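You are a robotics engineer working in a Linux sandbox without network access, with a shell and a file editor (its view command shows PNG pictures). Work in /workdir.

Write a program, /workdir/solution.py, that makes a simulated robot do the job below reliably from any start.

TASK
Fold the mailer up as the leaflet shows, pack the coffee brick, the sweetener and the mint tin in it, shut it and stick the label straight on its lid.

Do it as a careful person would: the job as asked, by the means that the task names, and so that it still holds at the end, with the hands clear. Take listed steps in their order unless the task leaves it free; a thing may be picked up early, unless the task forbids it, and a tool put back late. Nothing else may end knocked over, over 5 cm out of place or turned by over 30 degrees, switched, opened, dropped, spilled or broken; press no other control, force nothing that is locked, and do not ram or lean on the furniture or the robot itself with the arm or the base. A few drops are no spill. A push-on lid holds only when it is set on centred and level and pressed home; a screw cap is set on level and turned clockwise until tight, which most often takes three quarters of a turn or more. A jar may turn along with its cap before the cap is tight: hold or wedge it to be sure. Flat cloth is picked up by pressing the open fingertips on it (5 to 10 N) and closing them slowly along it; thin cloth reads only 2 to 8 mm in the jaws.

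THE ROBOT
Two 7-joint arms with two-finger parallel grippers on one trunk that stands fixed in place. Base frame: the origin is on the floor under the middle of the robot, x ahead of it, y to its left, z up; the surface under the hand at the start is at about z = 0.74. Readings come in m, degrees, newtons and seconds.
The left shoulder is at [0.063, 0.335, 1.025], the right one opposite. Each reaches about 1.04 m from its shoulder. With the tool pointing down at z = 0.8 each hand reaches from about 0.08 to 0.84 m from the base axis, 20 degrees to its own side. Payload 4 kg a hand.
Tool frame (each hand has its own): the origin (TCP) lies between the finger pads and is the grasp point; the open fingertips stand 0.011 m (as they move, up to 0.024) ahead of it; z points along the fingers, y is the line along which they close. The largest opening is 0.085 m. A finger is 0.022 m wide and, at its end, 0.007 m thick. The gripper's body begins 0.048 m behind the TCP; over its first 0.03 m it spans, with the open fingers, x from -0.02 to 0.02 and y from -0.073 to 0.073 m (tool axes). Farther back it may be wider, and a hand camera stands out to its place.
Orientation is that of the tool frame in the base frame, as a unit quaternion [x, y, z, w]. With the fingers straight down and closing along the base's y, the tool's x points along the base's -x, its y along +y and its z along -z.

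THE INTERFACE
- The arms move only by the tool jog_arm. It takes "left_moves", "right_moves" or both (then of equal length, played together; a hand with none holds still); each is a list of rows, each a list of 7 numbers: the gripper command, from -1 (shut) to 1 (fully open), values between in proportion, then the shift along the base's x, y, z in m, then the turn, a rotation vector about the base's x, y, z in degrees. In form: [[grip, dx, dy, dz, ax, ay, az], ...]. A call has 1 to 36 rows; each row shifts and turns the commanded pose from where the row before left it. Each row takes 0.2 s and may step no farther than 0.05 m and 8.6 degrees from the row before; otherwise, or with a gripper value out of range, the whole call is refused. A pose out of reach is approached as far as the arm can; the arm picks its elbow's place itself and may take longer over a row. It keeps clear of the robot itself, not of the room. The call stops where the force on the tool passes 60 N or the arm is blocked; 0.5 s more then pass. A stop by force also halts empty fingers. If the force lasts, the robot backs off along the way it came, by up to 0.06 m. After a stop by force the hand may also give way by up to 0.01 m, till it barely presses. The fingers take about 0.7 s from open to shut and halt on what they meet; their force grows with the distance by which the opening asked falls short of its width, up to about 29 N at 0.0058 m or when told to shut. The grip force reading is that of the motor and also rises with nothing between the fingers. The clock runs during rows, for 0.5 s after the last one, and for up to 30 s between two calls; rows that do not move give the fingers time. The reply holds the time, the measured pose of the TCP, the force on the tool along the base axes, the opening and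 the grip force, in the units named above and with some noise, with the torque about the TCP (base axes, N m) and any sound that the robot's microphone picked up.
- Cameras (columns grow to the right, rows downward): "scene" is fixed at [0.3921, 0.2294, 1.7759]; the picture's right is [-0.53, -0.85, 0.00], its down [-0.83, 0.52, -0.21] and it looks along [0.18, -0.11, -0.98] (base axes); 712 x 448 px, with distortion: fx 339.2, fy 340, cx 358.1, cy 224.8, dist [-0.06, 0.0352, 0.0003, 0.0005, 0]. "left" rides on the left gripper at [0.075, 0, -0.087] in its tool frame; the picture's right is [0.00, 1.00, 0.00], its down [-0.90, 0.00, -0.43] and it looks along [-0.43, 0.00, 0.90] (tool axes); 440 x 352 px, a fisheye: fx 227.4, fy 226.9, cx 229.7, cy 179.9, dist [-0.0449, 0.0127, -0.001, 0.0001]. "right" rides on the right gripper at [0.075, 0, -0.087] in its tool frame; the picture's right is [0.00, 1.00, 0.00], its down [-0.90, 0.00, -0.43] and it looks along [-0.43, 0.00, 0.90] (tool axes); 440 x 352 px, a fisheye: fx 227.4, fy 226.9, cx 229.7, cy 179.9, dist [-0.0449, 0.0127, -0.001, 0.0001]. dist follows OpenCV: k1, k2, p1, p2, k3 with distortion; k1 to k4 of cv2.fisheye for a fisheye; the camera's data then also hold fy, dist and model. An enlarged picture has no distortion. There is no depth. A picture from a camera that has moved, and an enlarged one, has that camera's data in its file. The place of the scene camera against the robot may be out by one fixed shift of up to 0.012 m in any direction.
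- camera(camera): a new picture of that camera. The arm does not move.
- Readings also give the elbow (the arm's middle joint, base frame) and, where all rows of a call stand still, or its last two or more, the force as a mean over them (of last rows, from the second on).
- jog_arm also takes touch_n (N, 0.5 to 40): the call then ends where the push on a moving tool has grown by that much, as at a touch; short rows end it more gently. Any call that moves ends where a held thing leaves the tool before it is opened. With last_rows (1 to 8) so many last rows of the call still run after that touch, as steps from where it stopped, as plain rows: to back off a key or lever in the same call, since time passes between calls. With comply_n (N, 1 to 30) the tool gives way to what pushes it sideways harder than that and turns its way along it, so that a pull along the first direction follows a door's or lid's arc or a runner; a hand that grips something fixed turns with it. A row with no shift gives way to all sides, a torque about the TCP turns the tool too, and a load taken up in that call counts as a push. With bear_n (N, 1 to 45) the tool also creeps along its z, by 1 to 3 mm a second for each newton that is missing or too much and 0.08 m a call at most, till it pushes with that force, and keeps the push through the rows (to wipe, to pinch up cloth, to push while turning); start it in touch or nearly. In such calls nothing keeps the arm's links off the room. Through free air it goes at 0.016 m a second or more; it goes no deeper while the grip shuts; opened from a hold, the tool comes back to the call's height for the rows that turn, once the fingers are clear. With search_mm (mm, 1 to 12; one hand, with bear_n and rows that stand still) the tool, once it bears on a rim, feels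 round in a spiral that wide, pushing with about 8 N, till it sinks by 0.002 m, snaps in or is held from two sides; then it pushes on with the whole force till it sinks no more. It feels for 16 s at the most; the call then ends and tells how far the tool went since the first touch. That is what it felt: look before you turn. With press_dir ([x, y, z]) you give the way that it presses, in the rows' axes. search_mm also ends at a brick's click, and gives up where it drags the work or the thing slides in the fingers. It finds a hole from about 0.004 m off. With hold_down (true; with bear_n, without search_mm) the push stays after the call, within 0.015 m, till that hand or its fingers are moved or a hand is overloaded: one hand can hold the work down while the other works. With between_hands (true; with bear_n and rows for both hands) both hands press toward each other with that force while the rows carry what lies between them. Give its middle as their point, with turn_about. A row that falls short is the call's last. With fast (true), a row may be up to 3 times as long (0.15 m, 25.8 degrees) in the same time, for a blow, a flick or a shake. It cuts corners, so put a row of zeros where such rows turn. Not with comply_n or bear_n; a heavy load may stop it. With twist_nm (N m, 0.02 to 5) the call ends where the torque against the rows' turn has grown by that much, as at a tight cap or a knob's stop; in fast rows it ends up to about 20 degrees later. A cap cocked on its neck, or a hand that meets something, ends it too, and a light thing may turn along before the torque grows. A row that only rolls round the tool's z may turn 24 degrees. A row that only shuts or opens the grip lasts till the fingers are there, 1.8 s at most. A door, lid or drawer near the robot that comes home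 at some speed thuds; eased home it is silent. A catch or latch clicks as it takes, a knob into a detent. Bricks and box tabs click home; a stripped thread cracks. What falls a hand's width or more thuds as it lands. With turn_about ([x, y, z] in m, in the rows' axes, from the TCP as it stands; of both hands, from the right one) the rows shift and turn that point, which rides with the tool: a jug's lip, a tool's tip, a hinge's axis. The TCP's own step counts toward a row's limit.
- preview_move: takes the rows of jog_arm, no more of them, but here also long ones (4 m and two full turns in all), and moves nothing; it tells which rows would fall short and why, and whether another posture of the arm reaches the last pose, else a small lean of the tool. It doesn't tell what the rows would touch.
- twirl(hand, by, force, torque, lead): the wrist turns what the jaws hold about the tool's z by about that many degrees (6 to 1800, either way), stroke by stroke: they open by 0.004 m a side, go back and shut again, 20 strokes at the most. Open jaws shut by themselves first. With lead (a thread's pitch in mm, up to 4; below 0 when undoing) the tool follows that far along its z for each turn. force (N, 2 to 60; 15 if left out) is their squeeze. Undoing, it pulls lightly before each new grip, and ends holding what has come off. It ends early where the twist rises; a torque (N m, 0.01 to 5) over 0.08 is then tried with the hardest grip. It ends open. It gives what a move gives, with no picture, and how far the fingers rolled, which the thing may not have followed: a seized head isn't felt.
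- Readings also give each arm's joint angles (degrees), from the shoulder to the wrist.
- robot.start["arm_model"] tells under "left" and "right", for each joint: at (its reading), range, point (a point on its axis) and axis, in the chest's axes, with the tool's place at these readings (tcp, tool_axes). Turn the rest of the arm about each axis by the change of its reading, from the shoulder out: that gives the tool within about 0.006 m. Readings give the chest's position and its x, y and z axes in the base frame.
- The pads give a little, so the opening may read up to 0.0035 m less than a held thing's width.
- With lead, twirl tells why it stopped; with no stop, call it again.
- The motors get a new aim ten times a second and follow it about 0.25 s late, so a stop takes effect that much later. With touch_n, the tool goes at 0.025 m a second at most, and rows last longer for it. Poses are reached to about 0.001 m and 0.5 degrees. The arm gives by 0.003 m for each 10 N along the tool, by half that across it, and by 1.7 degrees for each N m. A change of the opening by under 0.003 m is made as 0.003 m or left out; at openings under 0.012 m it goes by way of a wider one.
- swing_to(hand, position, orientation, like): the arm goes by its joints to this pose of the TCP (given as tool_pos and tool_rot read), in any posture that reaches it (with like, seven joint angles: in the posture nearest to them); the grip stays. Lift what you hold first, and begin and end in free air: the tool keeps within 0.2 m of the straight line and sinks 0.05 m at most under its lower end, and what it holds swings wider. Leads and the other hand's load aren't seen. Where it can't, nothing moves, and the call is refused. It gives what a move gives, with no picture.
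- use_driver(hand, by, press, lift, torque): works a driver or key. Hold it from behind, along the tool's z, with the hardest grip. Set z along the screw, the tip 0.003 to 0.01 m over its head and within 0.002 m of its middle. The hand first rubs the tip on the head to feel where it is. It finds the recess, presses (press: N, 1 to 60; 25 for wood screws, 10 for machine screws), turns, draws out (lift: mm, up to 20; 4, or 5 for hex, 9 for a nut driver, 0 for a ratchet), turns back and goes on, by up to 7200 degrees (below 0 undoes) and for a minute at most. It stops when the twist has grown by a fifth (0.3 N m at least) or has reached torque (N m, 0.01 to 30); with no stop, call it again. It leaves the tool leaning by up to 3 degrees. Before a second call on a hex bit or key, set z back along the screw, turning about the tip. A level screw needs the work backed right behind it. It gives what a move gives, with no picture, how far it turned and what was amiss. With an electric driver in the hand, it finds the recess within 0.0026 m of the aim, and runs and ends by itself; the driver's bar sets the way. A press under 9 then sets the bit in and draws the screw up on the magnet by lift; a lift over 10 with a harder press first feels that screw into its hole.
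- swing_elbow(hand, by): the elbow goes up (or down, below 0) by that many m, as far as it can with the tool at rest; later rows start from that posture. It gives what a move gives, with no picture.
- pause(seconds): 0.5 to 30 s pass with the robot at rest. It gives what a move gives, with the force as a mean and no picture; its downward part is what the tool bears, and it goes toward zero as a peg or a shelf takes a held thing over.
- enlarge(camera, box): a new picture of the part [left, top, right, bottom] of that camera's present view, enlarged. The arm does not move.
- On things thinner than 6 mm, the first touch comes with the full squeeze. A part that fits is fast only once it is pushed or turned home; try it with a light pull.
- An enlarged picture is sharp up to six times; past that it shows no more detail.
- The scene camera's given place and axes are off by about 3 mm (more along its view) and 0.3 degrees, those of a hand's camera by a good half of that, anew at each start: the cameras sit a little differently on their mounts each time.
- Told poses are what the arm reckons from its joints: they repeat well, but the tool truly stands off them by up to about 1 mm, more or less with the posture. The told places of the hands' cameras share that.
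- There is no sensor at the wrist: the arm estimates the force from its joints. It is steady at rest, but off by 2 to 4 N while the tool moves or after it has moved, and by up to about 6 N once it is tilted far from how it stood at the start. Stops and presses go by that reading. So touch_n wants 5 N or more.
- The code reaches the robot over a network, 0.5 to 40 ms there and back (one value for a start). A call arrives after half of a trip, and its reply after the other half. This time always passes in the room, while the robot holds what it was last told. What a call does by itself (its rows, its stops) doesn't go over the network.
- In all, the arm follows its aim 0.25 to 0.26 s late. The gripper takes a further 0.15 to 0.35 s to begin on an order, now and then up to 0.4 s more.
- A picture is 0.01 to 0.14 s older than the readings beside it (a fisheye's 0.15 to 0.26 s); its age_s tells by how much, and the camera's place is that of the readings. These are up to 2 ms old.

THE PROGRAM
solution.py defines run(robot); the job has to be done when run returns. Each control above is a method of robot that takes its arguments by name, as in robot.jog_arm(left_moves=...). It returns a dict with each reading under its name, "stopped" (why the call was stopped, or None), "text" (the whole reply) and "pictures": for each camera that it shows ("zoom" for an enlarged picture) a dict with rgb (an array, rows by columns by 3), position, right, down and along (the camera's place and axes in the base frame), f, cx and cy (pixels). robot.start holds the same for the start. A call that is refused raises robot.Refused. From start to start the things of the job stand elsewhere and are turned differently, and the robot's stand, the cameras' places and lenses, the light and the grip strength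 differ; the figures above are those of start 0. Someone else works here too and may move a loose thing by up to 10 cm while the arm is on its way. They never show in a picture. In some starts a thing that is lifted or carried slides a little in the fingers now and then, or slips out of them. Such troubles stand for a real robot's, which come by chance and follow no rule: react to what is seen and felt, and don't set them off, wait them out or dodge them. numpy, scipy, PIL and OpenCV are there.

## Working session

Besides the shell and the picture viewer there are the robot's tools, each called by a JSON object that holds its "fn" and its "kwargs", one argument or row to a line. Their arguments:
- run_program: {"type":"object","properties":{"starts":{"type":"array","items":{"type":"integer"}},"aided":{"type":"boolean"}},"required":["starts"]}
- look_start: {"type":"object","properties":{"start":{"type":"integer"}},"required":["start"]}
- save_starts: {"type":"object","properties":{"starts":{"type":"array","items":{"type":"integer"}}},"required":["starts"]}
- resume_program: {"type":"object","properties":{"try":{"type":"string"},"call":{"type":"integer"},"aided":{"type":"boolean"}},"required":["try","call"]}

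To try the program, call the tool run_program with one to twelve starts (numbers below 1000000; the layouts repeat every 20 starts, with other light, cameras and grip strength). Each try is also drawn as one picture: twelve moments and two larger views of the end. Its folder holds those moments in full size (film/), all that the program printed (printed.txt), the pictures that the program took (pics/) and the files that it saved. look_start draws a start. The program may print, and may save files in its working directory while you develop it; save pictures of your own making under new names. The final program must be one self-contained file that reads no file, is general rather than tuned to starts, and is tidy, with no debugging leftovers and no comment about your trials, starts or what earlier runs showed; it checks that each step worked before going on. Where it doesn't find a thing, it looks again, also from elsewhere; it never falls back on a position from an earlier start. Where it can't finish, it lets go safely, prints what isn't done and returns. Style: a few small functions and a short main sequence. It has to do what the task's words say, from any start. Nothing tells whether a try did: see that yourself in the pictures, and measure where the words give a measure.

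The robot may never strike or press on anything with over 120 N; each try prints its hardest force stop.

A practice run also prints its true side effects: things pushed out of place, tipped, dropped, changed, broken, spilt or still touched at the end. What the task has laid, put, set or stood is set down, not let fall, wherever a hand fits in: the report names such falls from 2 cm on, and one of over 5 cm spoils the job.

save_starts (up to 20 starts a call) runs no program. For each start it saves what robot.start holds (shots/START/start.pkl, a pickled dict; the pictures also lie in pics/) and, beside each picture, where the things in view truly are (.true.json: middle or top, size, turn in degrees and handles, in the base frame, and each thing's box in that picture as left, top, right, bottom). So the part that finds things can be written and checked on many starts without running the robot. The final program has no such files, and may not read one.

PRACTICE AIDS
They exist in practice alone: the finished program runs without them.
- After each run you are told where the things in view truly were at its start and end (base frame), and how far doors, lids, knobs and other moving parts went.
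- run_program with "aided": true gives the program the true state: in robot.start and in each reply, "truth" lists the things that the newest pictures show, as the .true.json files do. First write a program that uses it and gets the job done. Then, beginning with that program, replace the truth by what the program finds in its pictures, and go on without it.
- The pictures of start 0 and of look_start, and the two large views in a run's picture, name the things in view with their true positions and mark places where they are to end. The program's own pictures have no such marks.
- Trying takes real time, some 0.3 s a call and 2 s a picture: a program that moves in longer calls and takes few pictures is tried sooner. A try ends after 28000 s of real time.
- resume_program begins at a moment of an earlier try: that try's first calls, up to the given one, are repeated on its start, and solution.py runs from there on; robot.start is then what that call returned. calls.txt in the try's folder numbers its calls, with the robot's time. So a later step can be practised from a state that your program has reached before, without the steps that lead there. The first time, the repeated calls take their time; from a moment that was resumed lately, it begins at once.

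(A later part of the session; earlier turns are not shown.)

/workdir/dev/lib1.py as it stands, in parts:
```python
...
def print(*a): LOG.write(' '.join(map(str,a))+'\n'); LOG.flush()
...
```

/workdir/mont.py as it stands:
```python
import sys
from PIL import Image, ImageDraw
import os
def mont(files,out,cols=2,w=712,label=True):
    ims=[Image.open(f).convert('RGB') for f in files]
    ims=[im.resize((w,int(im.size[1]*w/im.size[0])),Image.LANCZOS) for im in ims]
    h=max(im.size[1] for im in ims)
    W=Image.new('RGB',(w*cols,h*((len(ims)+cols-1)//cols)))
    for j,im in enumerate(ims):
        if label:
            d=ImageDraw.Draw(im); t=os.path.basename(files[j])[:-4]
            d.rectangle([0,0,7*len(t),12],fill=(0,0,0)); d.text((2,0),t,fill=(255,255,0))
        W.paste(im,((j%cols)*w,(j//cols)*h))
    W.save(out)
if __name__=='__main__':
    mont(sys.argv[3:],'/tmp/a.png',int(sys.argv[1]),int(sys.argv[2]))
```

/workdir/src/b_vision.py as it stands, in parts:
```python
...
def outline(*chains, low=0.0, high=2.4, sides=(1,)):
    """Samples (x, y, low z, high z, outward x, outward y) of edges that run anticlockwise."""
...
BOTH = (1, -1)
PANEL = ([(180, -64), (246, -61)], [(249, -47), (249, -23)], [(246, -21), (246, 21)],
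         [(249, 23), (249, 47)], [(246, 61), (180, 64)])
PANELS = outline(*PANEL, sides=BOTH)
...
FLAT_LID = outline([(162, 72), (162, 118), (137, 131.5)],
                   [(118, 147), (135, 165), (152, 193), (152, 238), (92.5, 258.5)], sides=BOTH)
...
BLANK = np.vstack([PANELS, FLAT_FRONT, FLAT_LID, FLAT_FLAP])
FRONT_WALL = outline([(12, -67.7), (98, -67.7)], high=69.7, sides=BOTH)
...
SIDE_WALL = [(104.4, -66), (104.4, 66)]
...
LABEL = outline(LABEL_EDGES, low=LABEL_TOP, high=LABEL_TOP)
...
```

```bash
cd /workdir; cut -c1-200 runs/082_start13/log.txt; echo; cut -c1-200 runs/082_start9/log.txt
```

```text
== 0 survey  #0 t=0
    . #1 t=10 l 379,400,270 e-1,0,-0 F0,-0,1 o0.0 j27,7,41,103,-4,72,-76 | r 380,400,269 e0,-0,-1 F1,-0,-0 o0.0 j22,6,34,104,-4,71,-77
  good coffee brick 304,383 err 3.5,10.3,0.3
  good sweetener 625,351 err 2.5,17.3,2.0
  good mint tin 612,265 err 4.0,10.0,82.0
  look1 #5 t=10 379,146,-121 err 3.3,9.1,-0.5 q=89 
  near 228 far 752 label err 2.0,8.0,-3.0
== 1 slide_blank  #5 t=10
    . #6 t=20 l 182,-83,110 e-0,0,-0 F0,1,-0 o0.0 j22,21,31,121,-16,42,-38 | r 182,83,109 e-0,-0,-1 F-1,1,-0 o0.0 j40,26,-4,109,3,45,13
  look2 #9 t=20 376,140,-121 err -0.2,3.1,-0.4 q=62 
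  calib True 1,8 -0.00 1.0018 err 2.2,1.5,-0.5
    . #10 t=22 l 182,-83,10 e-0,0,-0 F-0,1,1 o0.0 j13,34,20,127,-29,24,-28 | r 183,82,9 e1,-1,-1 F0,1,1 o0.0 j40,37,-3,115,4,28,12
    . #11 t=23 l 173,-73,0 e2,-2,1 F7,-6,5 o0.0 j15,36,19,126,-30,22,-30 | r 174,74,1 e3,2,2 F6,5,7 o0.0 j43,39,-2,114,4,28,10
    . #12 t=28 l 44,-83,1 e3,-2,1 F6,-5,5 o0.0 j41,34,25,136,-47,19,-65 | r 178,222,1 e3,1,1 F7,3,8 o0.0 j17,44,-14,103,17,36,49
    . #13 t=30 l 182,-83,110 e-1,0,-0 F0,1,0 o0.0 j62,16,50,132,-20,39,-88 | r 182,82,109 e-1,-1,-1 F1,0,0 o0.0 j13,34,-17,97,12,52,55
  look3 #16 t=30 404,47,-90 err 2.1,1.6,-0.3 q=146 
== 2 crease_front_wall  #16 t=30
    . #17 t=36 l 25,-151,110 e-0,1,-0 F-0,-0,-0 o0.0 j72,18,23,124,-10,40,-41 | r 29,43,113 e-1,-2,-2 F2,-1,-1 o0.0 j22,35,3,106,-55,46,-70
  look4 #20 t=36 404,47,-90 err 1.9,1.6,-0.3 q=83 
    . #21 t=38 r 0,46,14 e0,1,0 F1,1,-0 o0.0 j21,48,-4,105,-65,35,-58
    . #22 t=39 r 0,45,9 e-1,2,16 F7,-3,28 o0.0 j21,49,-4,106,-68,34,-55
    . #23 t=40 r 0,45,9 e-4,6,18 F0,3,27 o0.0 j20,49,-5,106,-69,33,-52
    . #24 t=42 l 24,-148,0 e-1,-6,1 F-2,-8,8 o0.0 j61,34,12,130,-21,18,-30
    . #25 t=47 l 27,-129,46 e2,-6,-1 F1,-9,2 o0.0 j62,28,17,126,-16,29,-32
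    . #26 t=49 l 23,-73,50 e-2,7,0 F-0,1,0 o0.0 j56,30,17,119,-16,33,-28
    . #27 t=56 l 51,-130,140 e1,-0,0 F0,0,-1 o0.0 j65,13,21,123,-6,45,-40
  look5 #30 t=56 409,47,-92 err 2.4,1.1,0.1 q=74 fw=19
  sees False 0.4 0.5 1.1 1.0 | 1.0 1.0 1.0 0.8 | 0.8 0.9 0.8 nan |
  FAILED
== 2 crease_front_wall  #30 t=56
    . #31 t=59 l 25,-145,1 e0,-3,2 F-1,-6,4 o0.0 j58,34,10,129,-19,18,-29
    . #32 t=64 l 26,-107,45 e1,17,-2 F-1,-3,-0 o0.0 j57,29,15,123,-15,30,-29
    . #33 t=65 l 25,-80,51 e-0,-0,1 F3,-4,-0 o0.0 j54,30,15,119,-14,33,-27
    . #34 t=72 l 50,-127,141 e-0,3,1 F-0,-1,-1 o0.0 j61,13,18,122,-6,46,-37
  look6 #37 t=72 409,47,-92 err 1.5,1.5,-0.2 q=74 fw=83 lfe=-24 rfe=-24
  sees True 0.5 0.4 0.1 0.1 | 0.1 0.0 -0.0 0.0 | 1.2 1.1 1.1 nan |
== 3 place_for_flap  #37 t=72
    . #38 t=77 l 45,-68,140 e-0,0,0 F-0,-0,0 o60.5 j69,21,39,115,-17,50,-108 | r 428,7,271 e1,1,1 F1,0,-0 o0.0 j14,6,26,103,-3,72,-78
  look7 #41 t=77 409,47,-92 err 1.5,1.5,-0.1 q=93 fw=83 lfe=-24 rfe=-24
    . #42 t=81 l 45,-67,35 e0,0,0 F-0,1,0 o2.8 j61,33,29,121,-30,32,-98
    . #43 t=84 l 46,-66,131 e1,0,1 F-0,1,-2 o60.5 j80,17,42,122,-16,45,-118
== 4 crease_flap  #43 t=84
    . #44 t=88 l 50,180,115 e-0,0,0 F-0,-1,1 o0.0 j21,39,24,100,-61,61,-52 | r 44,336,131 e-1,1,1 F1,0,-0 o0.0 j18,58,-2,44,-18,73,-14
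  look8 #47 t=88 352,45,-90 err 1.2,1.0,-0.0 q=84 
    . #48 t=90 l 20,181,14 e-0,1,-0 F-1,-1,2 o0.0 j20,50,18,101,-71,52,-42
    . #49 t=91 l 20,180,9 e-1,2,16 F4,-5,28 o0.0 j20,51,18,102,-73,52,-39
    . #50 t=92 l 20,180,9 e-5,3,19 F-0,-5,33 o0.0 j20,51,18,102,-74,52,-38
    . #51 t=94 r 45,337,2 e0,2,3 F1,3,4 o0.0 j18,66,-3,50,-18,58,-10
    . #52 t=99 r 48,312,51 e3,-3,4 F3,7,2 o0.0 j18,58,-4,59,-18,57,-10
    . #53 t=100 r 47,284,64 e2,6,15 F8,8,20 o0.0 j18,53,-4,67,-19,52,-10
    . #54 t=105 r 59,295,110 e-6,-10,-20 F2,1,-0 o0.0 j17,52,-4,60,-18,62,-12
  look9 #57 t=105 351,48,-91 err 1.9,1.9,-0.1 q=65 tf=83
  sees True 0.1 0.1 0.0 -0.0 | 1.0 1.1 1.1 1.1 | 0.1 0.1 0.1 0.1 |
== 5 raise_lid  #57 t=105
    . #58 t=109 l 230,20,115 e-0,-0,0 F-1,-1,0 o0.0 j3,27,32,125,-48,61,-26 | r 30,276,120 e0,1,0 F2,0,1 o85.3 j47,51,30,63,-20,62,-112
  look10 #61 t=109 351,48,-91 err 1.8,2.4,-0.0 q=77 lfe=-24 tf=83
    . #62 t=111 l 200,19,14 e-0,-1,-0 F-0,-1,0 o0.0 j2,42,24,130,-68,50,-7
    . #63 t=112 l 200,20,8 e-1,2,15 F0,-4,40 o0.0 j0,43,23,130,-69,50,-5
    . #64 t=113 l 199,20,8 e-2,3,11 F-2,1,29 o0.0 j0,43,23,130,-70,49,-4
    . #65 t=117 r 28,263,35 e-2,-0,0 F-1,-1,0 o3.1 j48,56,28,70,-22,51,-111
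    . #67 t=132 r 20,249,291 e0,-1,1 F2,-1,1 o0.0 j32,45,13,39,-19,92,-26
  look11 #70 t=132 348,48,-92 err 1.8,1.8,0.3 q=33 bw=57 fw=83 lfe=-24 tf=24
  sees True 1.0 1.0 1.1 1.1 | 0.2 0.2 0.2 0.2 | 0.2 0.1 0.1 0.1 |
== 6 crease_back_wall  #70 t=132
    . #72 t=148 r 200,170,202 e0,-0,2 F1,0,-2 o0.0 j22,25,13,91,-19,63,-4
  look12 #75 t=148 348,48,-92 err 1.1,1.7,0.4 q=40 bw=86 lbe=-15 lfe=-24 rbe=-15
  sees True 0.1 0.1 0.1 | 0.3 0.3 0.3 | 0.1 0.0 0.0 |
END t=148

== 0 survey  #0 t=0
    . #1 t=9 l 382,399,270 e2,-1,0 F-0,-1,0 o0.0 j-2,6,8,103,-1,71,-81 | r 380,399,271 e-0,-1,1 F0,-1,1 o0.0 j-11,6,-2,102,0,72,-82
  good coffee brick 359,252 err -0.2,8.9,-0.2
  good sweetener 536,240 err 1.0,2.0,1.0
  good mint tin 664,236 err 0.0,8.0,47.0
  look1 #5 t=9 504,-130,14 err 0.4,7.7,0.0 q=92 
  near 276 far 820 label err -123.0,-108.0,-50.0
== 1 slide_blank  #5 t=9
    . #6 t=19 l -182,85,110 e1,1,-0 F1,0,2 o0.0 j25,55,-10,52,10,67,-48 | r -184,-82,112 e-1,1,2 F-2,-1,-1 o0.0 j-5,16,-24,127,10,38,-12
  look2 #9 t=19 504,-130,14 err 0.5,7.8,0.0 q=78 
  calib True 2,9 -0.25 1.0031 err -1.7,-2.2,0.3
    . #10 t=20 l -182,84,9 e0,1,-1 F1,1,1 o0.0 j25,62,-11,57,11,54,-50 | r -183,-84,10 e-0,-1,0 F-1,-0,0 o0.0 j4,31,-12,134,22,16,-21
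    . #11 t=22 l -174,76,2 e-4,4,3 F-3,4,3 o0.0 j27,62,-10,57,11,53,-52 | r -173,-73,1 e-2,-2,1 F-5,-3,4 o0.0 j7,34,-10,133,22,15,-23
    . #13 t=32 l -140,-13,4 e-5,3,4 F-5,3,5 o0.0 j32,63,-13,58,16,45,-40 | r -236,-20,1 e-1,-1,1 F-2,-1,5 o0.0 j26,31,-1,143,8,6,-43
    . #14 t=38 l -181,84,110 e1,1,0 F1,-1,0 o0.0 j31,56,-15,53,14,56,-37 | r -182,-84,110 e0,-0,-0 F1,-2,-2 o0.0 j-35,33,-86,137,46,50,-90
  look3 #17 t=38 456,-170,-8 err -1.9,-1.9,0.2 q=120 
  FAILED
== 1 slide_blank  #17 t=38
    . #18 t=41 l 183,84,111 e1,1,1 F1,-0,1 o0.0 j48,32,-18,100,12,50,-64 | r 183,-83,110 e1,0,-0 F-1,-1,-0 o0.0 j-23,61,-67,72,55,80,-48
  look4 #21 t=41 457,-170,-8 err -1.3,-2.1,0.4 q=100 
  calib True 2,9 -0.25 1.0031 err -1.3,-2.1,0.4
   STOP #22 stopped in row 4 (right hand): the force on the tool passed its limit at 69 N (the readings are from after the
  BLOCKED stopped in row 4 (right hand): the force on the tool passed its limit at 69 N (the readings are from after the stop); the commanded pose is now the me l 184,84,40 e-0,0,0 F1,1,-0 o0.0 j50,39
    . #23 t=46 l 183,84,290 e-0,0,0 F-0,1,1 o0.0 j47,22,-19,80,7,80,-58 | r 183,-84,290 e-1,-0,0 F-1,-1,-1 o0.0 j-19,50,-71,54,49,99,-39
    . #24 t=50 l 129,538,270 e-0,0,-0 F0,0,1 o0.0 j6,6,16,103,-2,71,-79 | r -29,-216,270 e-0,-1,-0 F0,-1,-0 o0.0 j-66,18,-73,101,18,74,-102
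== 1 slide_blank  #24 t=50
    . #25 t=54 l 182,84,110 e-1,1,0 F1,1,-0 o0.0 j48,32,-17,99,12,50,-63 | r 181,-84,110 e-1,-1,-0 F-0,-1,-1 o0.0 j-23,61,-66,73,54,79,-48
  look5 #28 t=54 457,-170,-8 err -1.4,-2.0,0.4 q=100 
  calib True 2,9 -0.25 1.0031 err -1.4,-2.0,0.4
   STOP #29 stopped in row 4 (right hand): the force on the tool passed its limit at 69 N (the readings are from after the
  BLOCKED stopped in row 4 (right hand): the force on the tool passed its limit at 69 N (the readings are from after the stop); the commanded pose is now the me l 180,85,41 e-0,0,0 F1,-0,0 o0.0 j50,39
    . #30 t=60 l 181,84,290 e1,-1,0 F1,-1,-1 o0.0 j47,22,-18,79,7,80,-58 | r 182,-85,290 e-1,-1,-0 F1,-1,-1 o0.0 j-19,50,-70,54,48,99,-39
    . #31 t=63 l 130,536,269 e0,-1,-1 F-0,-0,1 o0.0 j6,6,17,103,-2,71,-79 | r -29,-216,270 e-0,-1,-0 F0,-2,-2 o0.0 j-65,18,-72,101,17,74,-101
== 1 slide_blank  #31 t=63
    . #32 t=66 l 183,82,109 e1,-1,-1 F0,1,-1 o0.0 j49,32,-17,99,12,51,-63 | r 182,-84,110 e-1,-1,-0 F-1,-1,1 o0.0 j-23,60,-65,73,53,79,-47
  look6 #35 t=66 457,-170,-8 err -1.3,-2.0,0.4 q=101 
  calib True 2,9 -0.25 1.0031 err -1.3,-2.0,0.4
   STOP #36 stopped in row 4 (right hand): the force on the tool passed its limit at 69 N (the readings are from after the
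  BLOCKED stopped in row 4 (right hand): the force on the tool passed its limit at 69 N (the readings are from after the stop); the commanded pose is now the me l 183,83,41 e-0,0,0 F0,-0,1 o0.0 j50,39
    . #37 t=71 l 182,82,291 e-0,-0,1 F0,1,1 o0.0 j48,22,-18,79,7,80,-58 | r 182,-84,290 e-0,-0,-0 F-1,-1,-1 o0.0 j-18,49,-68,53,46,99,-38
    . #38 t=75 l 129,537,270 e-0,-0,-0 F1,1,0 o0.0 j7,6,17,103,-2,72,-79 | r -29,-216,269 e-0,-0,-1 F-1,-2,0 o0.0 j-64,16,-69,101,16,73,-99
== 1 slide_blank  #38 t=75
    . #39 t=78 l 182,83,110 e-0,-0,0 F1,0,-0 o0.0 j49,32,-16,99,11,51,-62 | r 182,-84,109 e-1,-1,-1 F-0,1,0 o0.0 j-22,60,-64,73,52,78,-47
  look7 #42 t=78 457,-170,-8 err -1.3,-2.0,0.4 q=100 
  calib True 2,9 -0.25 1.0031 err -1.3,-2.0,0.4
   STOP #43 stopped in row 4 (right hand): the force on the tool passed its limit at 69 N (the readings are from after the
  BLOCKED stopped in row 4 (right hand): the force on the tool passed its limit at 69 N (the readings are from after the stop); the commanded pose is now the me l 182,84,40 e-0,0,0 F2,-1,-0 o0.0 j50,3
    . #44 t=83 l 182,84,291 e0,0,1 F-0,-1,1 o0.0 j48,21,-18,80,6,80,-58 | r 182,-84,290 e-1,-0,-0 F-0,-0,-0 o0.0 j-18,48,-67,54,46,98,-38
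    . #45 t=87 l 129,539,270 e-1,1,0 F1,0,0 o0.0 j7,6,17,103,-2,72,-79 | r -28,-216,270 e0,-1,-0 F-0,-1,-1 o0.0 j-63,16,-68,101,15,73,-98
UNFINISHED stopped in row 4 (right hand): the force on the tool passed its limit at 69 N (the readings are from after the stop); the commanded pose is now the measured one
```

```bash
cd /workdir && cut -c1-170 runs/082_start4/log.txt | grep -v '^    \. ' | head -70;  cut -c1-170 runs/082_start3/log.txt | grep -v '^    \. '
```

```text
== 0 survey  #0 t=0
  good coffee brick 434,243 err 8.0,4.0,1.0
  good sweetener 538,261 err 5.9,-0.9,-0.4
  good mint tin 793,349 err 1.5,3.5,67.0
  look1 #5 t=9 690,46,96 err -0.1,2.8,-0.2 q=102 
  near 324 far 860 label err -1.0,3.0,0.0
== 1 slide_blank  #5 t=9
  look2 #9 t=20 690,45,96 err -0.3,2.0,-0.2 q=114 
  calib True 1,4 -0.19 1.0041 err -0.6,-0.5,-0.1
   MOVED coffee brick 426,239,751 -> 424,269,751 -86.0 0
  look3 #19 t=45 563,-104,17 err -25.4,7.2,-19.1 q=10 
  FAILED
== 1 slide_blank  #19 t=45
  look4 #23 t=47 558,-104,17 err -29.8,6.6,-19.2 q=8 
  calib True 1,4 -0.19 1.0041 err -29.8,6.6,-19.2
   MOVED sweetener 532,262,750 -> 552,284,750 -131.0 0
  look5 #32 t=65 534,-78,16 err -0.4,-0.9,-0.2 q=111 
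  FAILED
== 1 slide_blank  #32 t=65
  look6 #36 t=68 533,-78,16 err -0.7,-0.7,-0.3 q=120 
  calib True 1,4 -0.19 1.0041 err -0.7,-0.7,-0.3
   MOVED coffee brick 423,277,751 -> 427,316,751 -73.0 0
   MOVED sweetener 552,284,750 -> 581,317,750 -104.0 0
  look7 #44 t=84 500,-44,-8 err -0.7,-0.0,-0.2 q=115 
  FAILED
== 1 slide_blank  #44 t=84
  look8 #48 t=87 501,-44,-8 err 0.2,-0.3,0.0 q=138 
  calib True 1,4 -0.19 1.0041 err 0.2,-0.3,0.0
   MOVED sweetener 581,317,750 -> 595,332,750 -104.0 0
  look9 #56 t=101 448,30,-90 err 0.1,-0.5,-0.0 q=141 
== 2 crease_front_wall  #56 t=101
  look10 #60 t=104 448,30,-90 err 0.2,-0.4,-0.1 q=100 
  look11 #70 t=124 449,30,-91 err 0.1,-1.0,0.5 q=86 fw=82 lfe=-18 rfe=-18
  sees True 0.4 0.5 0.4 0.0 | -0.1 -0.1 -0.1 -0.2 | 1.1 1.0 1.1 nan |
== 3 place_for_flap  #70 t=124
  look12 #74 t=129 448,29,-91 err -0.5,-0.6,0.4 q=137 fw=82 lfe=-18 rfe=-18
== 4 crease_flap  #76 t=136
  look13 #80 t=140 401,-40,-90 err 0.5,-1.1,0.0 q=107 
  look14 #90 t=157 399,-36,-92 err -0.2,-1.0,0.4 q=80 tf=4
  sees False 1.1 1.0 1.0 1.1 | 1.0 0.9 0.8 0.8 | 1.2 1.0 1.1 1.1 |
  FAILED
== 4 crease_flap  #90 t=157
  look15 #97 t=170 398,-34,-92 err -0.3,-0.3,-0.3 q=71 tf=68
  sees True 0.1 0.0 0.0 0.0 | 1.1 1.1 1.0 1.0 | 0.3 0.1 0.1 0.1 |
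== 5 raise_lid  #97 t=170
  look16 #101 t=174 398,-35,-92 err -0.3,-1.0,-0.2 q=96 lfe=-18 tf=68
  look17 #110 t=198 398,-35,-92 err -0.4,-0.9,0.6 q=39 bw=58 fw=82 lfe=-18 tf=17
  sees True 0.0 1.1 1.1 1.1 | 0.2 0.2 0.2 0.2 | 0.2 0.1 0.1 0.1 |
== 6 crease_back_wall  #110 t=198
   MOVED label feeder 572,-322,777 -> 560,-358,777 -78.0 0
  look18 #115 t=213 398,-35,-92 err -0.4,-0.6,-0.4 q=36 bw=87 lbe=-17 lfe=-18 rbe=-17
  sees True 0.4 0.3 0.4 | 0.3 0.4 0.3 | 0.1 0.0 0.1 |
END t=213
== 0 survey  #0 t=0
  good coffee brick 304,340 err -6.6,-5.0,3.2
  good sweetener None sweetener: None
  good mint tin 686,290 err 0.0,-4.0,-49.0
  look1 #5 t=9 380,101,-130 err -1.1,-2.6,-0.0 q=84 
  near 228 far 784 label err -1.0,-3.0,-1.0
== 1 slide_blank  #5 t=9
  look2 #9 t=19 381,103,-130 err -0.2,-1.5,-0.1 q=147 
  calib True -1,-3 0.05 1.0010 err 0.1,0.1,-0.1
  look3 #16 t=29 403,44,-90 err -0.2,-0.2,-0.1 q=173 
== 2 crease_front_wall  #16 t=29
  look4 #20 t=35 403,44,-90 err -0.1,-0.3,-0.1 q=96 
  look5 #30 t=55 406,45,-91 err 0.5,-0.4,-0.3 q=77 fw=4
  sees False 0.5 0.5 1.0 1.0 | 0.9 0.9 0.9 0.8 | 0.5 0.6 0.5 nan |
  FAILED
== 2 crease_front_wall  #30 t=55
  look6 #37 t=72 406,45,-92 err 0.4,-0.9,0.3 q=76 fw=82 lfe=-19 rfe=-19
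  sees True 0.5 0.5 0.0 0.1 | -0.0 -0.1 -0.0 0.0 | 1.1 1.1 1.1 nan |
== 3 place_for_flap  #37 t=72
  look7 #41 t=77 405,44,-92 err 0.4,-0.6,0.3 q=141 fw=82 lfe=-19 rfe=-19
== 4 crease_flap  #43 t=84
  look8 #47 t=88 380,46,-90 err 0.6,-0.0,-0.1 q=105 
  look9 #57 t=106 377,49,-92 err 0.3,-0.6,-0.5 q=77 
  sees False 1.1 1.0 1.0 1.0 | 0.9 0.8 0.7 0.6 | 1.2 1.1 1.0 1.0 |
  FAILED
== 4 crease_flap  #57 t=106
  look10 #64 t=119 376,52,-93 err 0.7,-0.1,-0.5 q=77 tf=68
  sees True 0.0 0.0 0.0 0.0 | 1.0 1.1 1.0 1.1 | 0.1 0.0 0.0 -0.0 |
== 5 raise_lid  #64 t=119
  look11 #68 t=123 376,52,-92 err 0.8,-0.1,-0.5 q=94 lfe=-19 tf=68
  look12 #77 t=145 374,51,-93 err -0.0,-0.8,0.0 q=33 bw=57 fw=82 lfe=-19 tf=18
  sees True 1.0 1.0 1.0 1.0 | 0.2 0.2 0.2 0.2 | 0.2 0.1 0.0 0.1 |
== 6 crease_back_wall  #77 t=145
  look13 #82 t=161 374,52,-93 err 0.7,-0.2,-0.0 q=24 bw=86 lbe=-15 lfe=-19 rbe=-15
  sees True 0.1 0.0 0.0 | 0.2 0.3 0.3 | 0.0 0.0 0.0 |
END t=161
```

```bash
cd /workdir && ls runs/082_start9/pics | head -8; sed -n 7,40p runs/082_start4/log.txt | cut -c1-190; python3 mont.py 2 900 runs/082_start9/pics/*scene.png runs/082_start4/pics/*scene.png | tail -1; cat dev/s1.py | head -80
```

```text
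000_left.json
000_left.png
000_right.json
000_right.png
000_scene.json
000_scene.png
003_scene.json
003_scene.png
  near 324 far 860 label err -1.0,3.0,0.0
== 1 slide_blank  #5 t=9
    . #6 t=20 l -182,83,110 e0,-1,-0 F1,0,0 o0.0 j27,42,26,82,-20,61,-92 | r -183,-82,111 e-0,2,1 F1,2,4 o0.0 j6,58,-25,52,26,54,68
  look2 #9 t=20 690,45,96 err -0.3,2.0,-0.2 q=114 
  calib True 1,4 -0.19 1.0041 err -0.6,-0.5,-0.1
    . #10 t=22 l -182,83,9 e-0,-0,-1 F1,-0,1 o0.0 j26,50,23,86,-24,48,-90 | r -182,-82,11 e-0,1,1 F-1,-0,3 o0.0 j6,64,-22,57,28,43,66
    . #11 t=24 l -174,73,1 e-3,1,2 F-4,4,5 o0.0 j26,52,23,83,-24,50,-91 | r -172,-71,4 e-2,1,5 F-2,-2,8 o0.0 j8,65,-22,57,28,44,64
    . #14 t=43 l 19,11,5 e-2,-2,6 F-5,-1,8 o0.0 j26,62,-0,57,0,54,-19 | r -78,383,1 e-0,3,2 F-0,-0,4 o0.0 j50,36,8,123,-11,22,-42
    . #15 t=45 l -182,84,110 e0,0,0 F-0,-0,0 o0.0 j25,55,-1,51,0,65,-17 | r -184,-85,112 e-2,-2,2 F-0,1,1 o0.0 j54,19,12,120,-6,41,-46
   MOVED coffee brick 426,239,751 -> 424,269,751 -86.0 0
  look3 #19 t=45 563,-104,17 err -25.4,7.2,-19.1 q=10 
  FAILED
== 1 slide_blank  #19 t=45
    . #20 t=47 l -183,84,111 e-1,1,1 F2,-1,-1 o0.0 j26,55,5,52,-5,60,-40 | r -182,-83,110 e0,-0,-0 F-1,0,3 o0.0 j21,21,9,117,-5,42,8
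  look4 #23 t=47 558,-104,17 err -29.8,6.6,-19.2 q=8 
  calib True 1,4 -0.19 1.0041 err -29.8,6.6,-19.2
    . #24 t=50 l -183,83,11 e-1,0,1 F0,-1,1 o0.0 j27,61,4,57,-5,49,-39 | r -183,-82,9 e-0,1,-1 F0,1,2 o0.0 j19,34,6,123,-8,23,9
    . #25 t=51 l -175,73,6 e-5,1,6 F-4,2,6 o0.0 j28,62,4,57,-5,49,-40 | r -173,-73,3 e-2,-2,4 F-3,-4,11 o0.0 j21,36,6,121,-8,23,8
    . #27 t=63 l -151,62,6 e-2,-1,7 F-1,1,5 o0.0 j27,62,-1,58,1,50,-20 | r -219,78,3 e2,-1,4 F1,-4,10 o0.0 j52,36,15,124,-22,23,-28
    . #28 t=65 l -182,84,110 e0,0,0 F0,-1,-1 o0.0 j26,55,-1,52,1,61,-19 | r -182,-84,111 e0,-0,1 F-1,2,1 o0.0 j61,19,24,122,-12,41,-38
   MOVED sweetener 532,262,750 -> 552,284,750 -131.0 0
  look5 #32 t=65 534,-78,16 err -0.4,-0.9,-0.2 q=111 
  FAILED
== 1 slide_blank  #32 t=65
    . #33 t=68 l -182,84,110 e0,1,-0 F-1,-1,-0 o0.0 j25,55,4,51,-4,67,-38 | r -182,-83,110 e-0,0,0 F0,1,2 o0.0 j20,19,-1,120,2,40,-6
  look6 #36 t=68 533,-78,16 err -0.7,-0.7,-0.3 q=120 
  calib True 1,4 -0.19 1.0041 err -0.7,-0.7,-0.3
    . #37 t=70 l -182,83,10 e0,0,0 F-2,-0,0 o0.0 j25,61,4,57,-4,55,-37 | r -183,-83,9 e-0,0,-1 F1,1,2 o0.0 j20,33,-1,126,2,21,-7
    . #38 t=71 l -175,74,2 e-4,2,3 F-6,3,4 o0.0 j27,62,4,57,-4,55,-39 | r -173,-73,0 e-3,-1,1 F-3,-3,8 o0.0 j22,36,-0,124,2,21,-8
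    . #40 t=82 l -167,39,3 e-5,2,4 F-6,1,2 o0.0 j27,62,-1,57,2,51,-20 | r -210,44,0 e-2,-1,1 F-2,-3,7 o0.0 j48,35,8,124,-12,21,-39
    . #41 t=84 l -183,84,111 e-0,1,1 F-1,-0,1 o0.0 j26,55,-1,52,1,63,-19 | r -183,-83,110 e-0,1,-0 F1,0,-0 o0.0 j53,19,13,122,-6,40,-44
   MOVED coffee brick 423,277,751 -> 427,316,751 -73.0 0
   MOVED sweetener 552,284,750 -> 581,317,750 -104.0 0
  look7 #44 t=84 500,-44,-8 err -0.7,-0.0,-0.2 q=115 
def hold(b,h,x,y,n=32,side=(0,0),z=9):
    b.go(h,[(x,y,z+60),(x,y,z+5)])
    f0=np.array(b.last[h+'_contact_force'])
    b.go(h,(x,y,z-14),speed=0.04,wait=2)
    for i in range(2):
        f=b.R.T@(b.last[h+'_contact_force']-f0)
        d=(f-[*side,n])/[1.5,1.5,1.8]
        b.go(h,tuple(b.loc(b.cmd[h][0])+d),speed=0.04,wait=2)
def unhold(b,h,z=100):
    p=b.loc(b.pose(h)[0]); b.go(h,[(p[0],p[1],p[2]+2),(p[0],p[1],z)],speed=0.08)
def pry(b,h,edge,out,L,n,rise,gap=6,far=0):
    """push on a free edge with n newtons and raise it"""
    edge=np.array(edge,float); out=unit(out); d=list(b.R@[*-out,0])
    p=edge+out*(11.3+gap)
    b.go(h,[(*(p+out*far),50),(*(p+out*far),6),(*p,4)]); b.go(h,[(*p,-1.0),(*(p-out*(gap+4)),-1.0)],speed=0.03,wait=1)
    b.go(h,(),wait=5,bear_n=n,press_dir=d)
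    p=b.loc(b.cmd[h][0])[:2]
    b.go(h,[(*(p-out*(L-np.sqrt(L*L-z*z))),z) for z in np.linspace(0,rise,5)[1:]],speed=0.02,bear_n=n,press_dir=d); b.rep('pried',[h])
def back_off(b,h,out,far=25):
    p=b.loc(b.pose(h)[0]); q=p[:2]+unit(out)*far; b.go(h,(*q,p[2]),wait=2); b.sync(h)
def slide(b,xy,yaw,dg=1):
    at=lambda s,o,z:np.array((s*(173.3+o),s*dg*(74.3+o),z))
    H=(('left',-1),('right',1))
    for h,s in H: b.swing(h,at(s,9,100),tool((0,0,-1),(s,0,0)),0)
    b.move(**{h:[tuple(at(s,9,10))] for h,s in H})
    b.move(**{h:[tuple(at(s,9,-0.7)),tuple(at(s,-2.5,-0.7))] for h,s in H},speed=0.03,wait=1); b.rep('caged')
    a=yaw-np.degrees(np.arctan2(b.R[1,0],b.R[0,0])); d=b.loc([*xy,0.74])
    b.move(**{h:[(*(d*t+rot(Z,a*t)@at(s,-2.5,-0.7)),rot(Z,a*t)@tool((0,0,-1),(s,0,0))) for t in np.linspace(0,1,6)[1:]] for h,s in H},speed=0.08,wait=1); b.rep('slid')
    b.O=np.array([*xy,0.74]); b.R=rot(Z,yaw)
    b.move(**{h:[tuple(at(s,-2.5,0.5)),tuple(at(s,9,1)),tuple(at(s,9,100))] for h,s in H},speed=0.1); b.rep('free')
    b.frame(); print(b.T['mailer']['centre'],b.T['mailer']['yaw'])
def flap(b):
    h='right'
    b.go('left',(-20,180,130,tool((0.7,0,-1),(-1,0,0))))
    b.swing(h,(60,330,130),tool((-0.36,0,-1),(0,1,0)))
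    hold(b,'left',-20,180,side=(0,-3))
    pry(b,h,(45,328.5),(0,1),63.5,14,33); back_off(b,h,(0,1)); b.frame()
    pry(b,h,(45,328.5),(0,1),63.5,12,43); p=b.loc(b.cmd[h][0]); b.go(h,[(45,p[1]-15,47),(45,270,47)],speed=0.06); b.rep('over'); back_off(b,h,(0,1),60); b.frame()
    def at(a,r=48,x=65): return (x,265+11.3+r*cos(a)+1.2*sin(a),2.7+r*sin(a)-1.2*cos(a))
    b.go(h,[(65,325,38),(65,295,42)]+[at(t) for t in (90,105,120,135)],speed=0.1,wait=1); b.rep('fold')
    b.go(h,[at(120),at(90),(65,305,50),(65,305,100)]); b.rep('rest',['right'])
    unhold(b,'left',120); b.frame()
def back_wall(b):
    h='right'
    b.go('left',(-200,20,120,tool((0.6,0,-1),(-1,0,0))))
    hold(b,'left',-200,20)
    RP=lambda psi:tool((-0.0,-cos(psi),-sin(psi)),(1,0,0)); R0=198.5
    b.go(h,[(30,275,110,RP(100),85)]); b.go(h,[(30,275,25)])
    b.go(h,(0,),wait=3); b.go(h,(30,263,35),wait=2); b.rep('pinch')
    arc=lambda L:[(30,66.5+R0*cos(a)+35*cos(psi),1.2+R0*sin(a)+35*sin(psi),RP(psi)) for a,psi in L]
    b.go(h,arc(((10,100),(20,100),(35,100),(50,100),(70,100),(90,103),(110,112),(122,115))),speed=0.1); b.rep('arc',[h]); b.pause(3)
    b.go(h,arc(((105,105),(90,92))),speed=0.1)
    b.go(h,(85,),wait=2); p=b.loc(b.cmd[h][0]); b.go(h,(p[0],p[1]+30,p[2]+60)); b.sync(h); b.shot('a'); b.rep('let go')
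def back_over(b):
    h='right'
    def at(a,r=130,x=20): return (x,66.5+r*cos(a)+11.3+1.2*sin(a),1.2+r*sin(a)-1.2*cos(a))
    b.go(h,[(20,250,290,tool((-0.2,0,-1),(0,1,0)),0),(20,250,130),(20,160,125)]+[at(t) for t in (75,90,105,120)]+[at(122,90),at(124,52)],speed=0.12); b.rep('lid124')
    for t in (140,152,160,165): b.go(h,at(t,52),speed=0.04); b.pause(2); b.rep('lid%d'%t,[h])
    b.shot('b'); b.pause(5); b.rep('held',[h])
    b.go(h,[at(t,52) for t in (140,120,100)]+[(20,140,60),(200,170,200)],speed=0.12); unhold(b,'left',150); b.sync('left'); b.shot('c'); b.frame(); b.rep('back'); b.shot('l',cam='left'); b.rep('back')
def carry(b,h,xy,yaw=-90):
    s=1 if h=='right' else -1; R=tool((0,0,-1),(s,0,0))
    b.go(h,[(s*45,-70,150,R,60),(s*45,-70,35)]); b.go(h,(0,),wait=3); b.rep('wall',[h])
    a=yaw-np.degrees(np.arctan2(b.R[1,0],b.R[0,0])); d=b.loc([*xy,0.74])
    b.go(h,(*(d+rot(Z,a)@(s*45,-68,35)),rot(Z,a)@R),speed=0.08,wait=1); b.O=np.array([*xy,0.74]); b.R=rot(Z,yaw)
    b.go(h,(60,),wait=2); b.go(h,(s*45,-70,120)); b.shot('carried'); b.rep('carried',[h]); b.frame()
def front_wall(b):
    b.go('left',(-20,40,100,tool((0.7,-0.1,-1),(-1,0,0))))
    b.swing('right',(25,-152,80),tool((0,0,-1),(0,-1,0)))
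    hold(b,'left',0,45,side=(0,3))
    pry(b,'right',(25,-135),(0,-1),68.5,14,35); back_off(b,'right',(0,-1)); b.frame()
    pry(b,'right',(25,-135),(0,-1),68.5,12,46); p=b.loc(b.cmd['right'][0]); b.go('right',[(25,p[1]+15,50),(25,-72,50)],speed=0.06); back_off(b,'right',(0,-1),70); b.frame()
    def at(a,r=52,x=70): return (x,-66.5-11.3-r*cos(a)-1.2*sin(a),1.2+r*sin(a)-1.2*cos(a))
    b.go('right',[(70,-140,38),(70,-100,45)]+[at(t) for t in (90,105,120,135,150)],speed=0.1,wait=1)
    b.go('right',at(156),speed=0.05); b.pause(10); b.rep('fold')
    b.go('right',[at(140),at(120),at(90),(70,-110,50),(70,-130,120)]); b.rep('rest',['right'])
    unhold(b,'left',130); b.frame()
def drag(b,h,p,d):
    b.go(h,[(*p,90),(*p,14)]); b.go(h,(*p,-2),speed=0.05,wait=1)
    q=np.add(p,d); b.go(h,(*(q+unit(d)*5),-2),speed=0.06,wait=1); b.go(h,(*q,-2)); b.rep('drag',[h]); unhold(b,h); b.frame()
```

View /tmp/a.png

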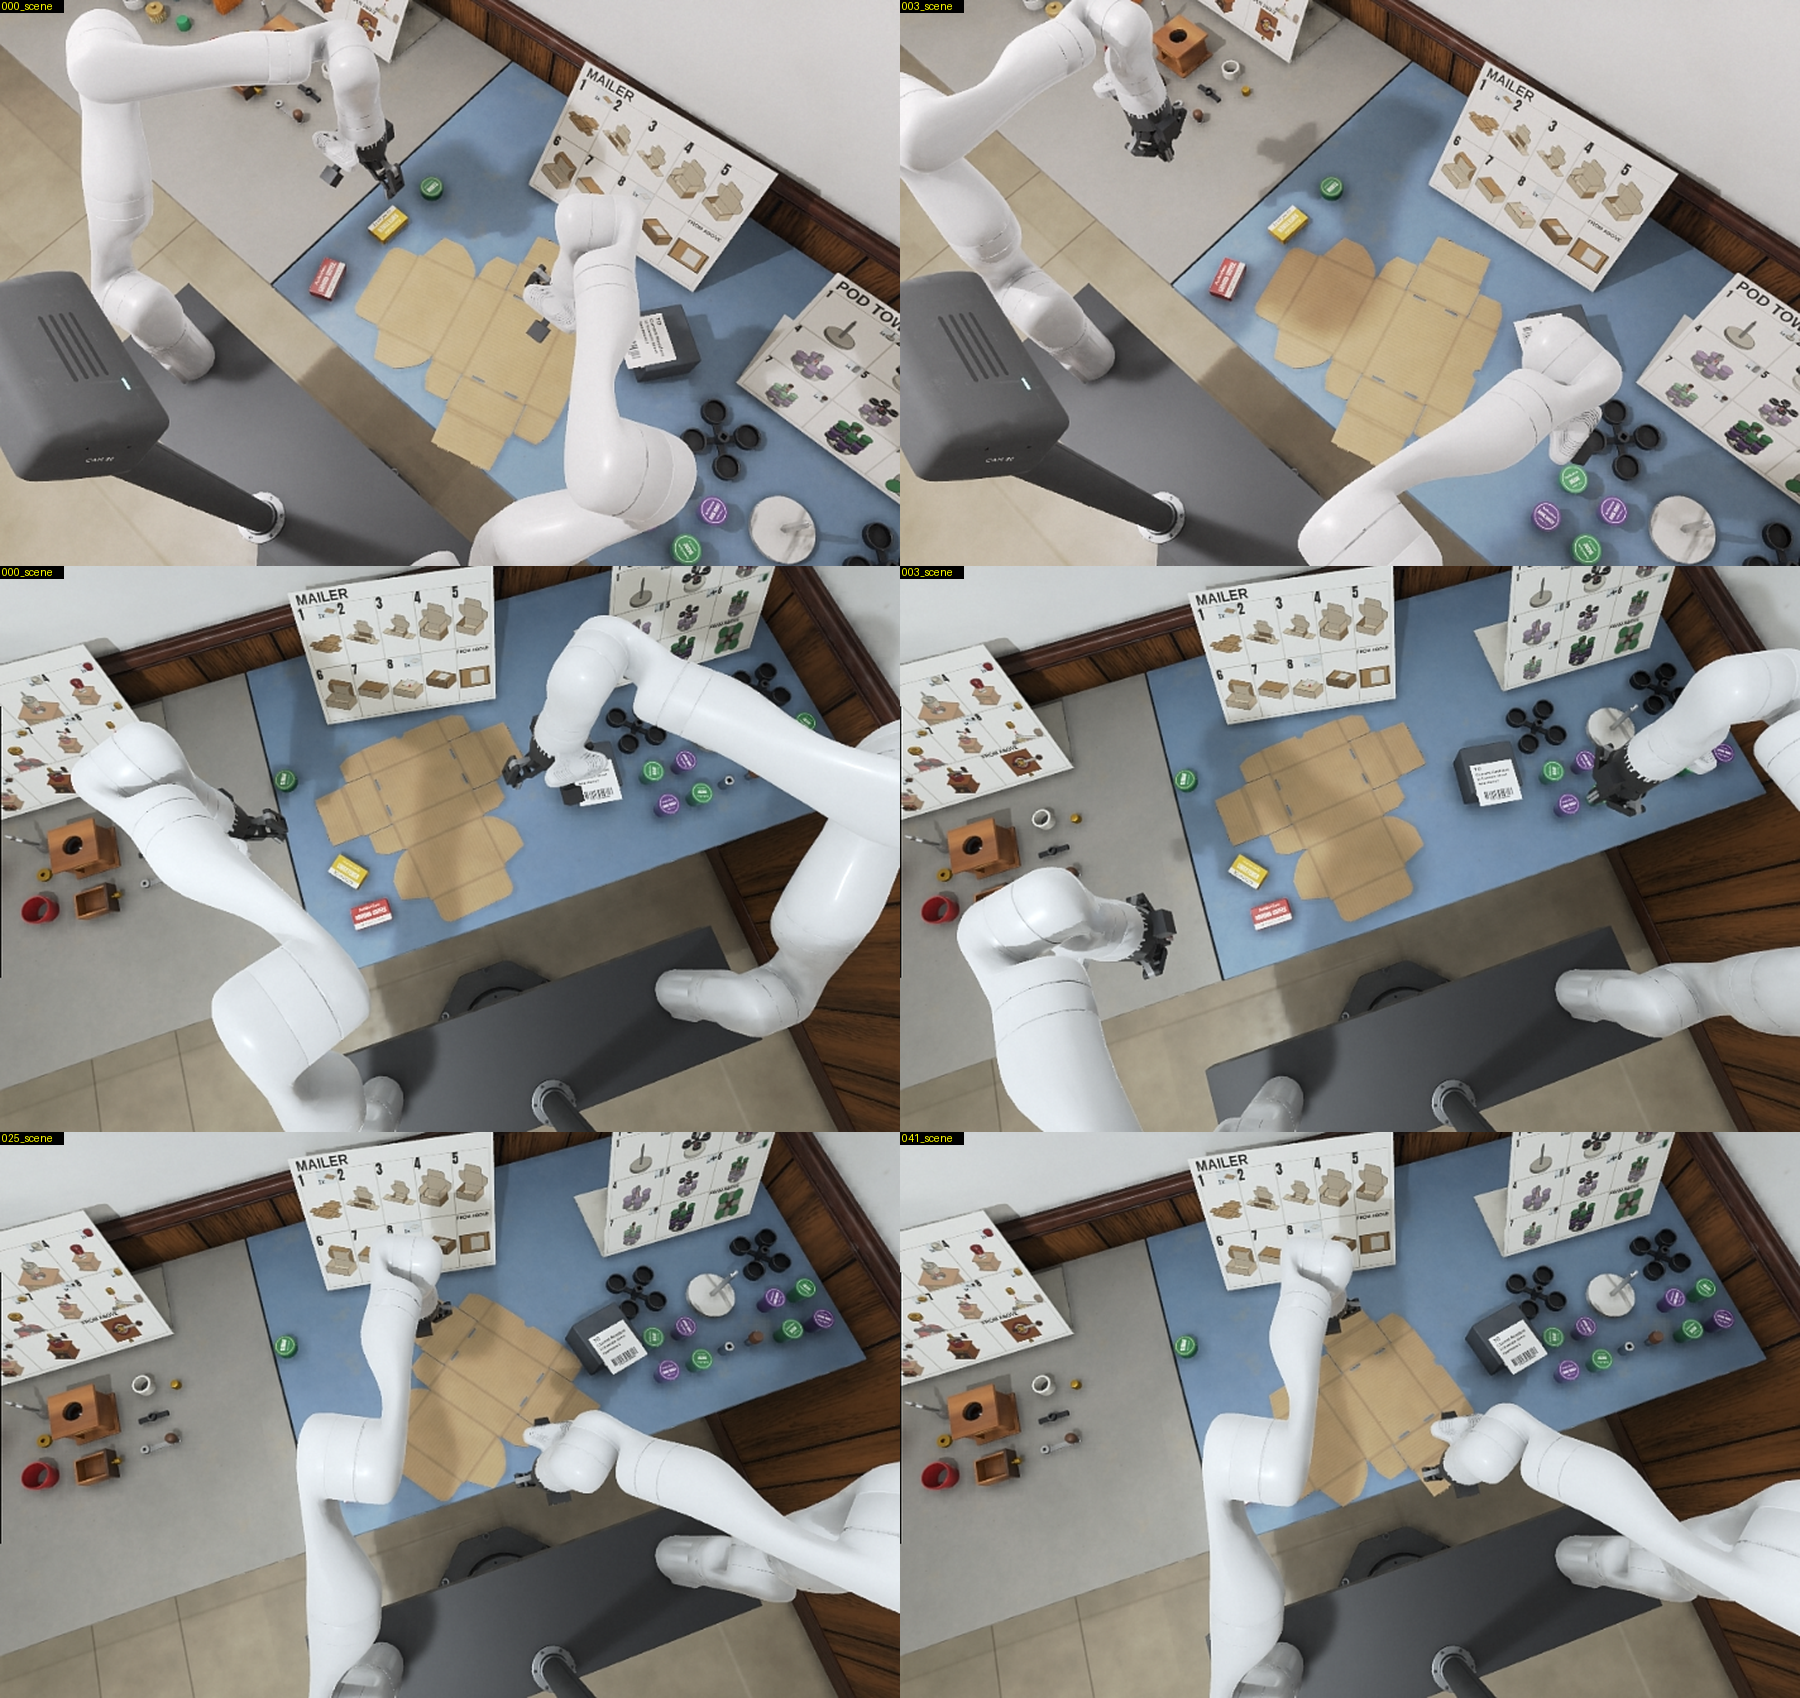

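```bash
cd /workdir && grep -n "pry(" dev/s2.py dev/s3.py | cut -c1-260; python3 - <<'E'
for f in ('a_base','b_vision'): exec(open(f'/workdir/src/{f}.py').read())
w=lambda e:np.linalg.eigvalsh(e[:,4:].T@e[:,4:]).round()
print(w(BLANK),w(PANELS),w(np.vstack([PANELS,FLAT_LID])),w(np.vstack([FRONT_WALL,outline(*PANEL)])),w(np.vstack([FRONT_WALL,outline(SIDE_WALL)])),w(np.vstack([FRONT_WALL,outline(SIDE_WALL,sides=BOTH)])),w(LABEL))
E
```

```text
[ 99. 141.] [30. 44.] [74. 74.] [15. 50.] [22. 28.] [28. 44.] [30. 30.]
```

```bash
cd /workdir && grep -n "pry" dev/*.py | grep -v "^dev/s1\|^dev/dry" | cut -c1-300 | head -20; cat dev/s2.py | sed -n 1,70p | cut -c1-250
```

```text
LEAN=tool((0,0.4,-1),(0,1,0))
def pick(b,h,name,R0,w):
    t=b.T[name]; p=b.loc(t['centre']); a=t['yaw']-b.T['mailer']['yaw']-90 if 'tin' not in name else 0
    a=(a+90)%180-90; R=rot(Z,a)@R0
    b.go(h,[(-280,-60,140),(p[0],p[1],130,R,80)]); b.go(h,(p[0],p[1],7),speed=0.12); f0=b.last[h+'_contact_force'][2]; b.go(h,(0,),wait=3); b.rep('grip '+name,[h])
    b.go(h,(p[0],p[1],120),wait=3); b.rep('lifted',[h])
def put(b,h,R,x,y,w,slide=None):
    b.go(h,[(-280,-60,130,R),(x,y-35,130),(x,y,85)]); b.go(h,(x,y,10),speed=0.08); b.rep('down',[h])
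    if slide is not None: b.go(h,(slide,y,10),speed=0.05); x=slide
    b.go(h,(x,y,9),speed=0.03); b.go(h,(w+5,),wait=2); b.rep('put',[h]); b.go(h,[(x,y,80),(x,y-35,130)]); 
def pack(b):
    h='left'
    b.swing(h,(-300,-30,170),LEAN,80)
    pick(b,h,'coffee brick',LEAN,48); put(b,h,LEAN,-34,2,48)
    pick(b,h,'sweetener',LEAN,46); put(b,h,LEAN,32,2,46,11)
    R=tool((0,0,-1),(-1,0,0)); pick(b,h,'mint tin',R,51); put(b,h,R,65,-4,51,47)
    b.go(h,(-250,-50,200)); b.shot('packed',c=(0,0,30),half=0.17); b.rep('packed'); b.frame()
def wall_hold(b,h,s):
    b.go(h,[(s*200,-40,170,tool((-s*0.62,0,-1),(s,0,0)),60),(s*112,-15,130)]); hold(b,h,s*104,-15,z=62,n=32,side=(s*8,0)); b.rep('hold',[h])
def wing(b,h,s,peak=184):
    def at(a,r=48,z=130):
        az=np.interp(a,[0,60,160],[0,10,50]); o=np.interp(a,[0,60,160],[8,6,4])
        return (s*(92.5+r*cos(a)-o*sin(a)*-1),66.5-r*sin(a)+o*cos(a),z,tool((-s*cos(az),sin(az),-0.75),Z))
    b.go(h,[(s*230,60,190,at(0)[3],0),(s*190,100,165),(s*143,95,130)])
    for A in ((0,20,45,70,90,120,145,165,peak),):
        b.go(h,[at(a) for a in A],speed=0.08); b.rep('wing%d'%A[-1],[h])
    b.go(h,[at(a) for a in (160,140,115,90,75)]+[(s*200,-20,190)],speed=0.1); b.rep('rest',[h])

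def shut_lid(b,h):
    H=np.array([66.5,70.1])
    def clamp(al,psi,r=48,w=82):
        L=np.array([-cos(al),sin(al)]); N=np.array([sin(al),cos(al)]); C=H+129.6*L
        f=180-al+psi; F=C+r*np.array([cos(f),sin(f)])+1.2*np.array([sin(f),-cos(f)])
        q=F-H-1.2*N; u=q@L-np.sqrt(w*w-(q@N)**2); B=H+u*L+1.2*N
        d=unit(B-F); a=np.array([d[1],-d[0]]); c=(F+B)/2+a*12.5
        return (0,c[0],c[1],tool((0,a[0],a[1]),(1,0,0)),w)
    R=tool((0,0,-1),(1,0,0))
    def back(al,u): return (0,66.5-u*cos(al)+1.2*sin(al)-41,70.1+u*sin(al)+1.2*cos(al)-12.5,R,82)
    b.go(h,[(230,0,240,R,82),(0,42,250),(0,42,172)])
    b.go(h,[back(*a) for a in ((88,112),(78,112),(68,112),(58,108),(50,90))],speed=0.06); b.rep('lid')
    for a in ((46,90),(40,96),(34,104),(30,109),(26,109),(22,107,38)):
        b.go(h,clamp(*a),speed=0.04)
    def down(al,u,t):
        B=H+u*np.array([-cos(al),sin(al)])+1.2*np.array([sin(al),cos(al)]); a=np.array([sin(t),-cos(t)]); c=B-42*np.array([cos(t),sin(t)])+12.5*a
        return (0,*c,tool((0,*a),(1,0,0)),84)
    for a in ((18,56,0),(12,56,-4),(6,56,-7),(0,56,-10),(-4,56,-10),(-8,56,-10)): b.go(h,down(*a),speed=0.04); b.rep('home',[h])
    b.go(h,(0,-35,110)); b.rep('off',[h]); assert b.T['mailer lid']['now']>80; b.go(h,(0,-50,110,R,0),wait=2); b.go(h,(0,-50,75),speed=0.05); b.go(h,(0,-50,62),speed=0.03,wait=3); b.rep('press',[h]); b.go(h,[(0,-50,150),(250,-50,200)]); b.shot('shut'
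def fold_flap(b,h):
    R=tool((0,0,-1),(1,0,0)); f=lambda y,z,w=60:(0,y+w/2,z-6,R,w)
    b.go(h,[(230,0,290,R,60),(200,120,290),f(85,290),f(80,246)])
    b.go(h,[f(y,z) for y,z in ((58,244),(42,238),(28,222),(20,200),(20,178),(26,160))],speed=0.06); b.rep('flap',[h])
    b.go(h,(0,55,150,30),speed=0.04,wait=1); b.rep('c30',[h]); b.go(h,(0,64,150,0),speed=0.04,wait=3); b.rep('c0',[h])
    b.go(h,(0,50,152,50),wait=2); b.go(h,[f(24,165),f(18,185),f(18,215),f(18,240),(230,0,250)],speed=0.1); b.shot('flap',c=(0,0,100),half=0.2); b.rep('rest',[h])
```

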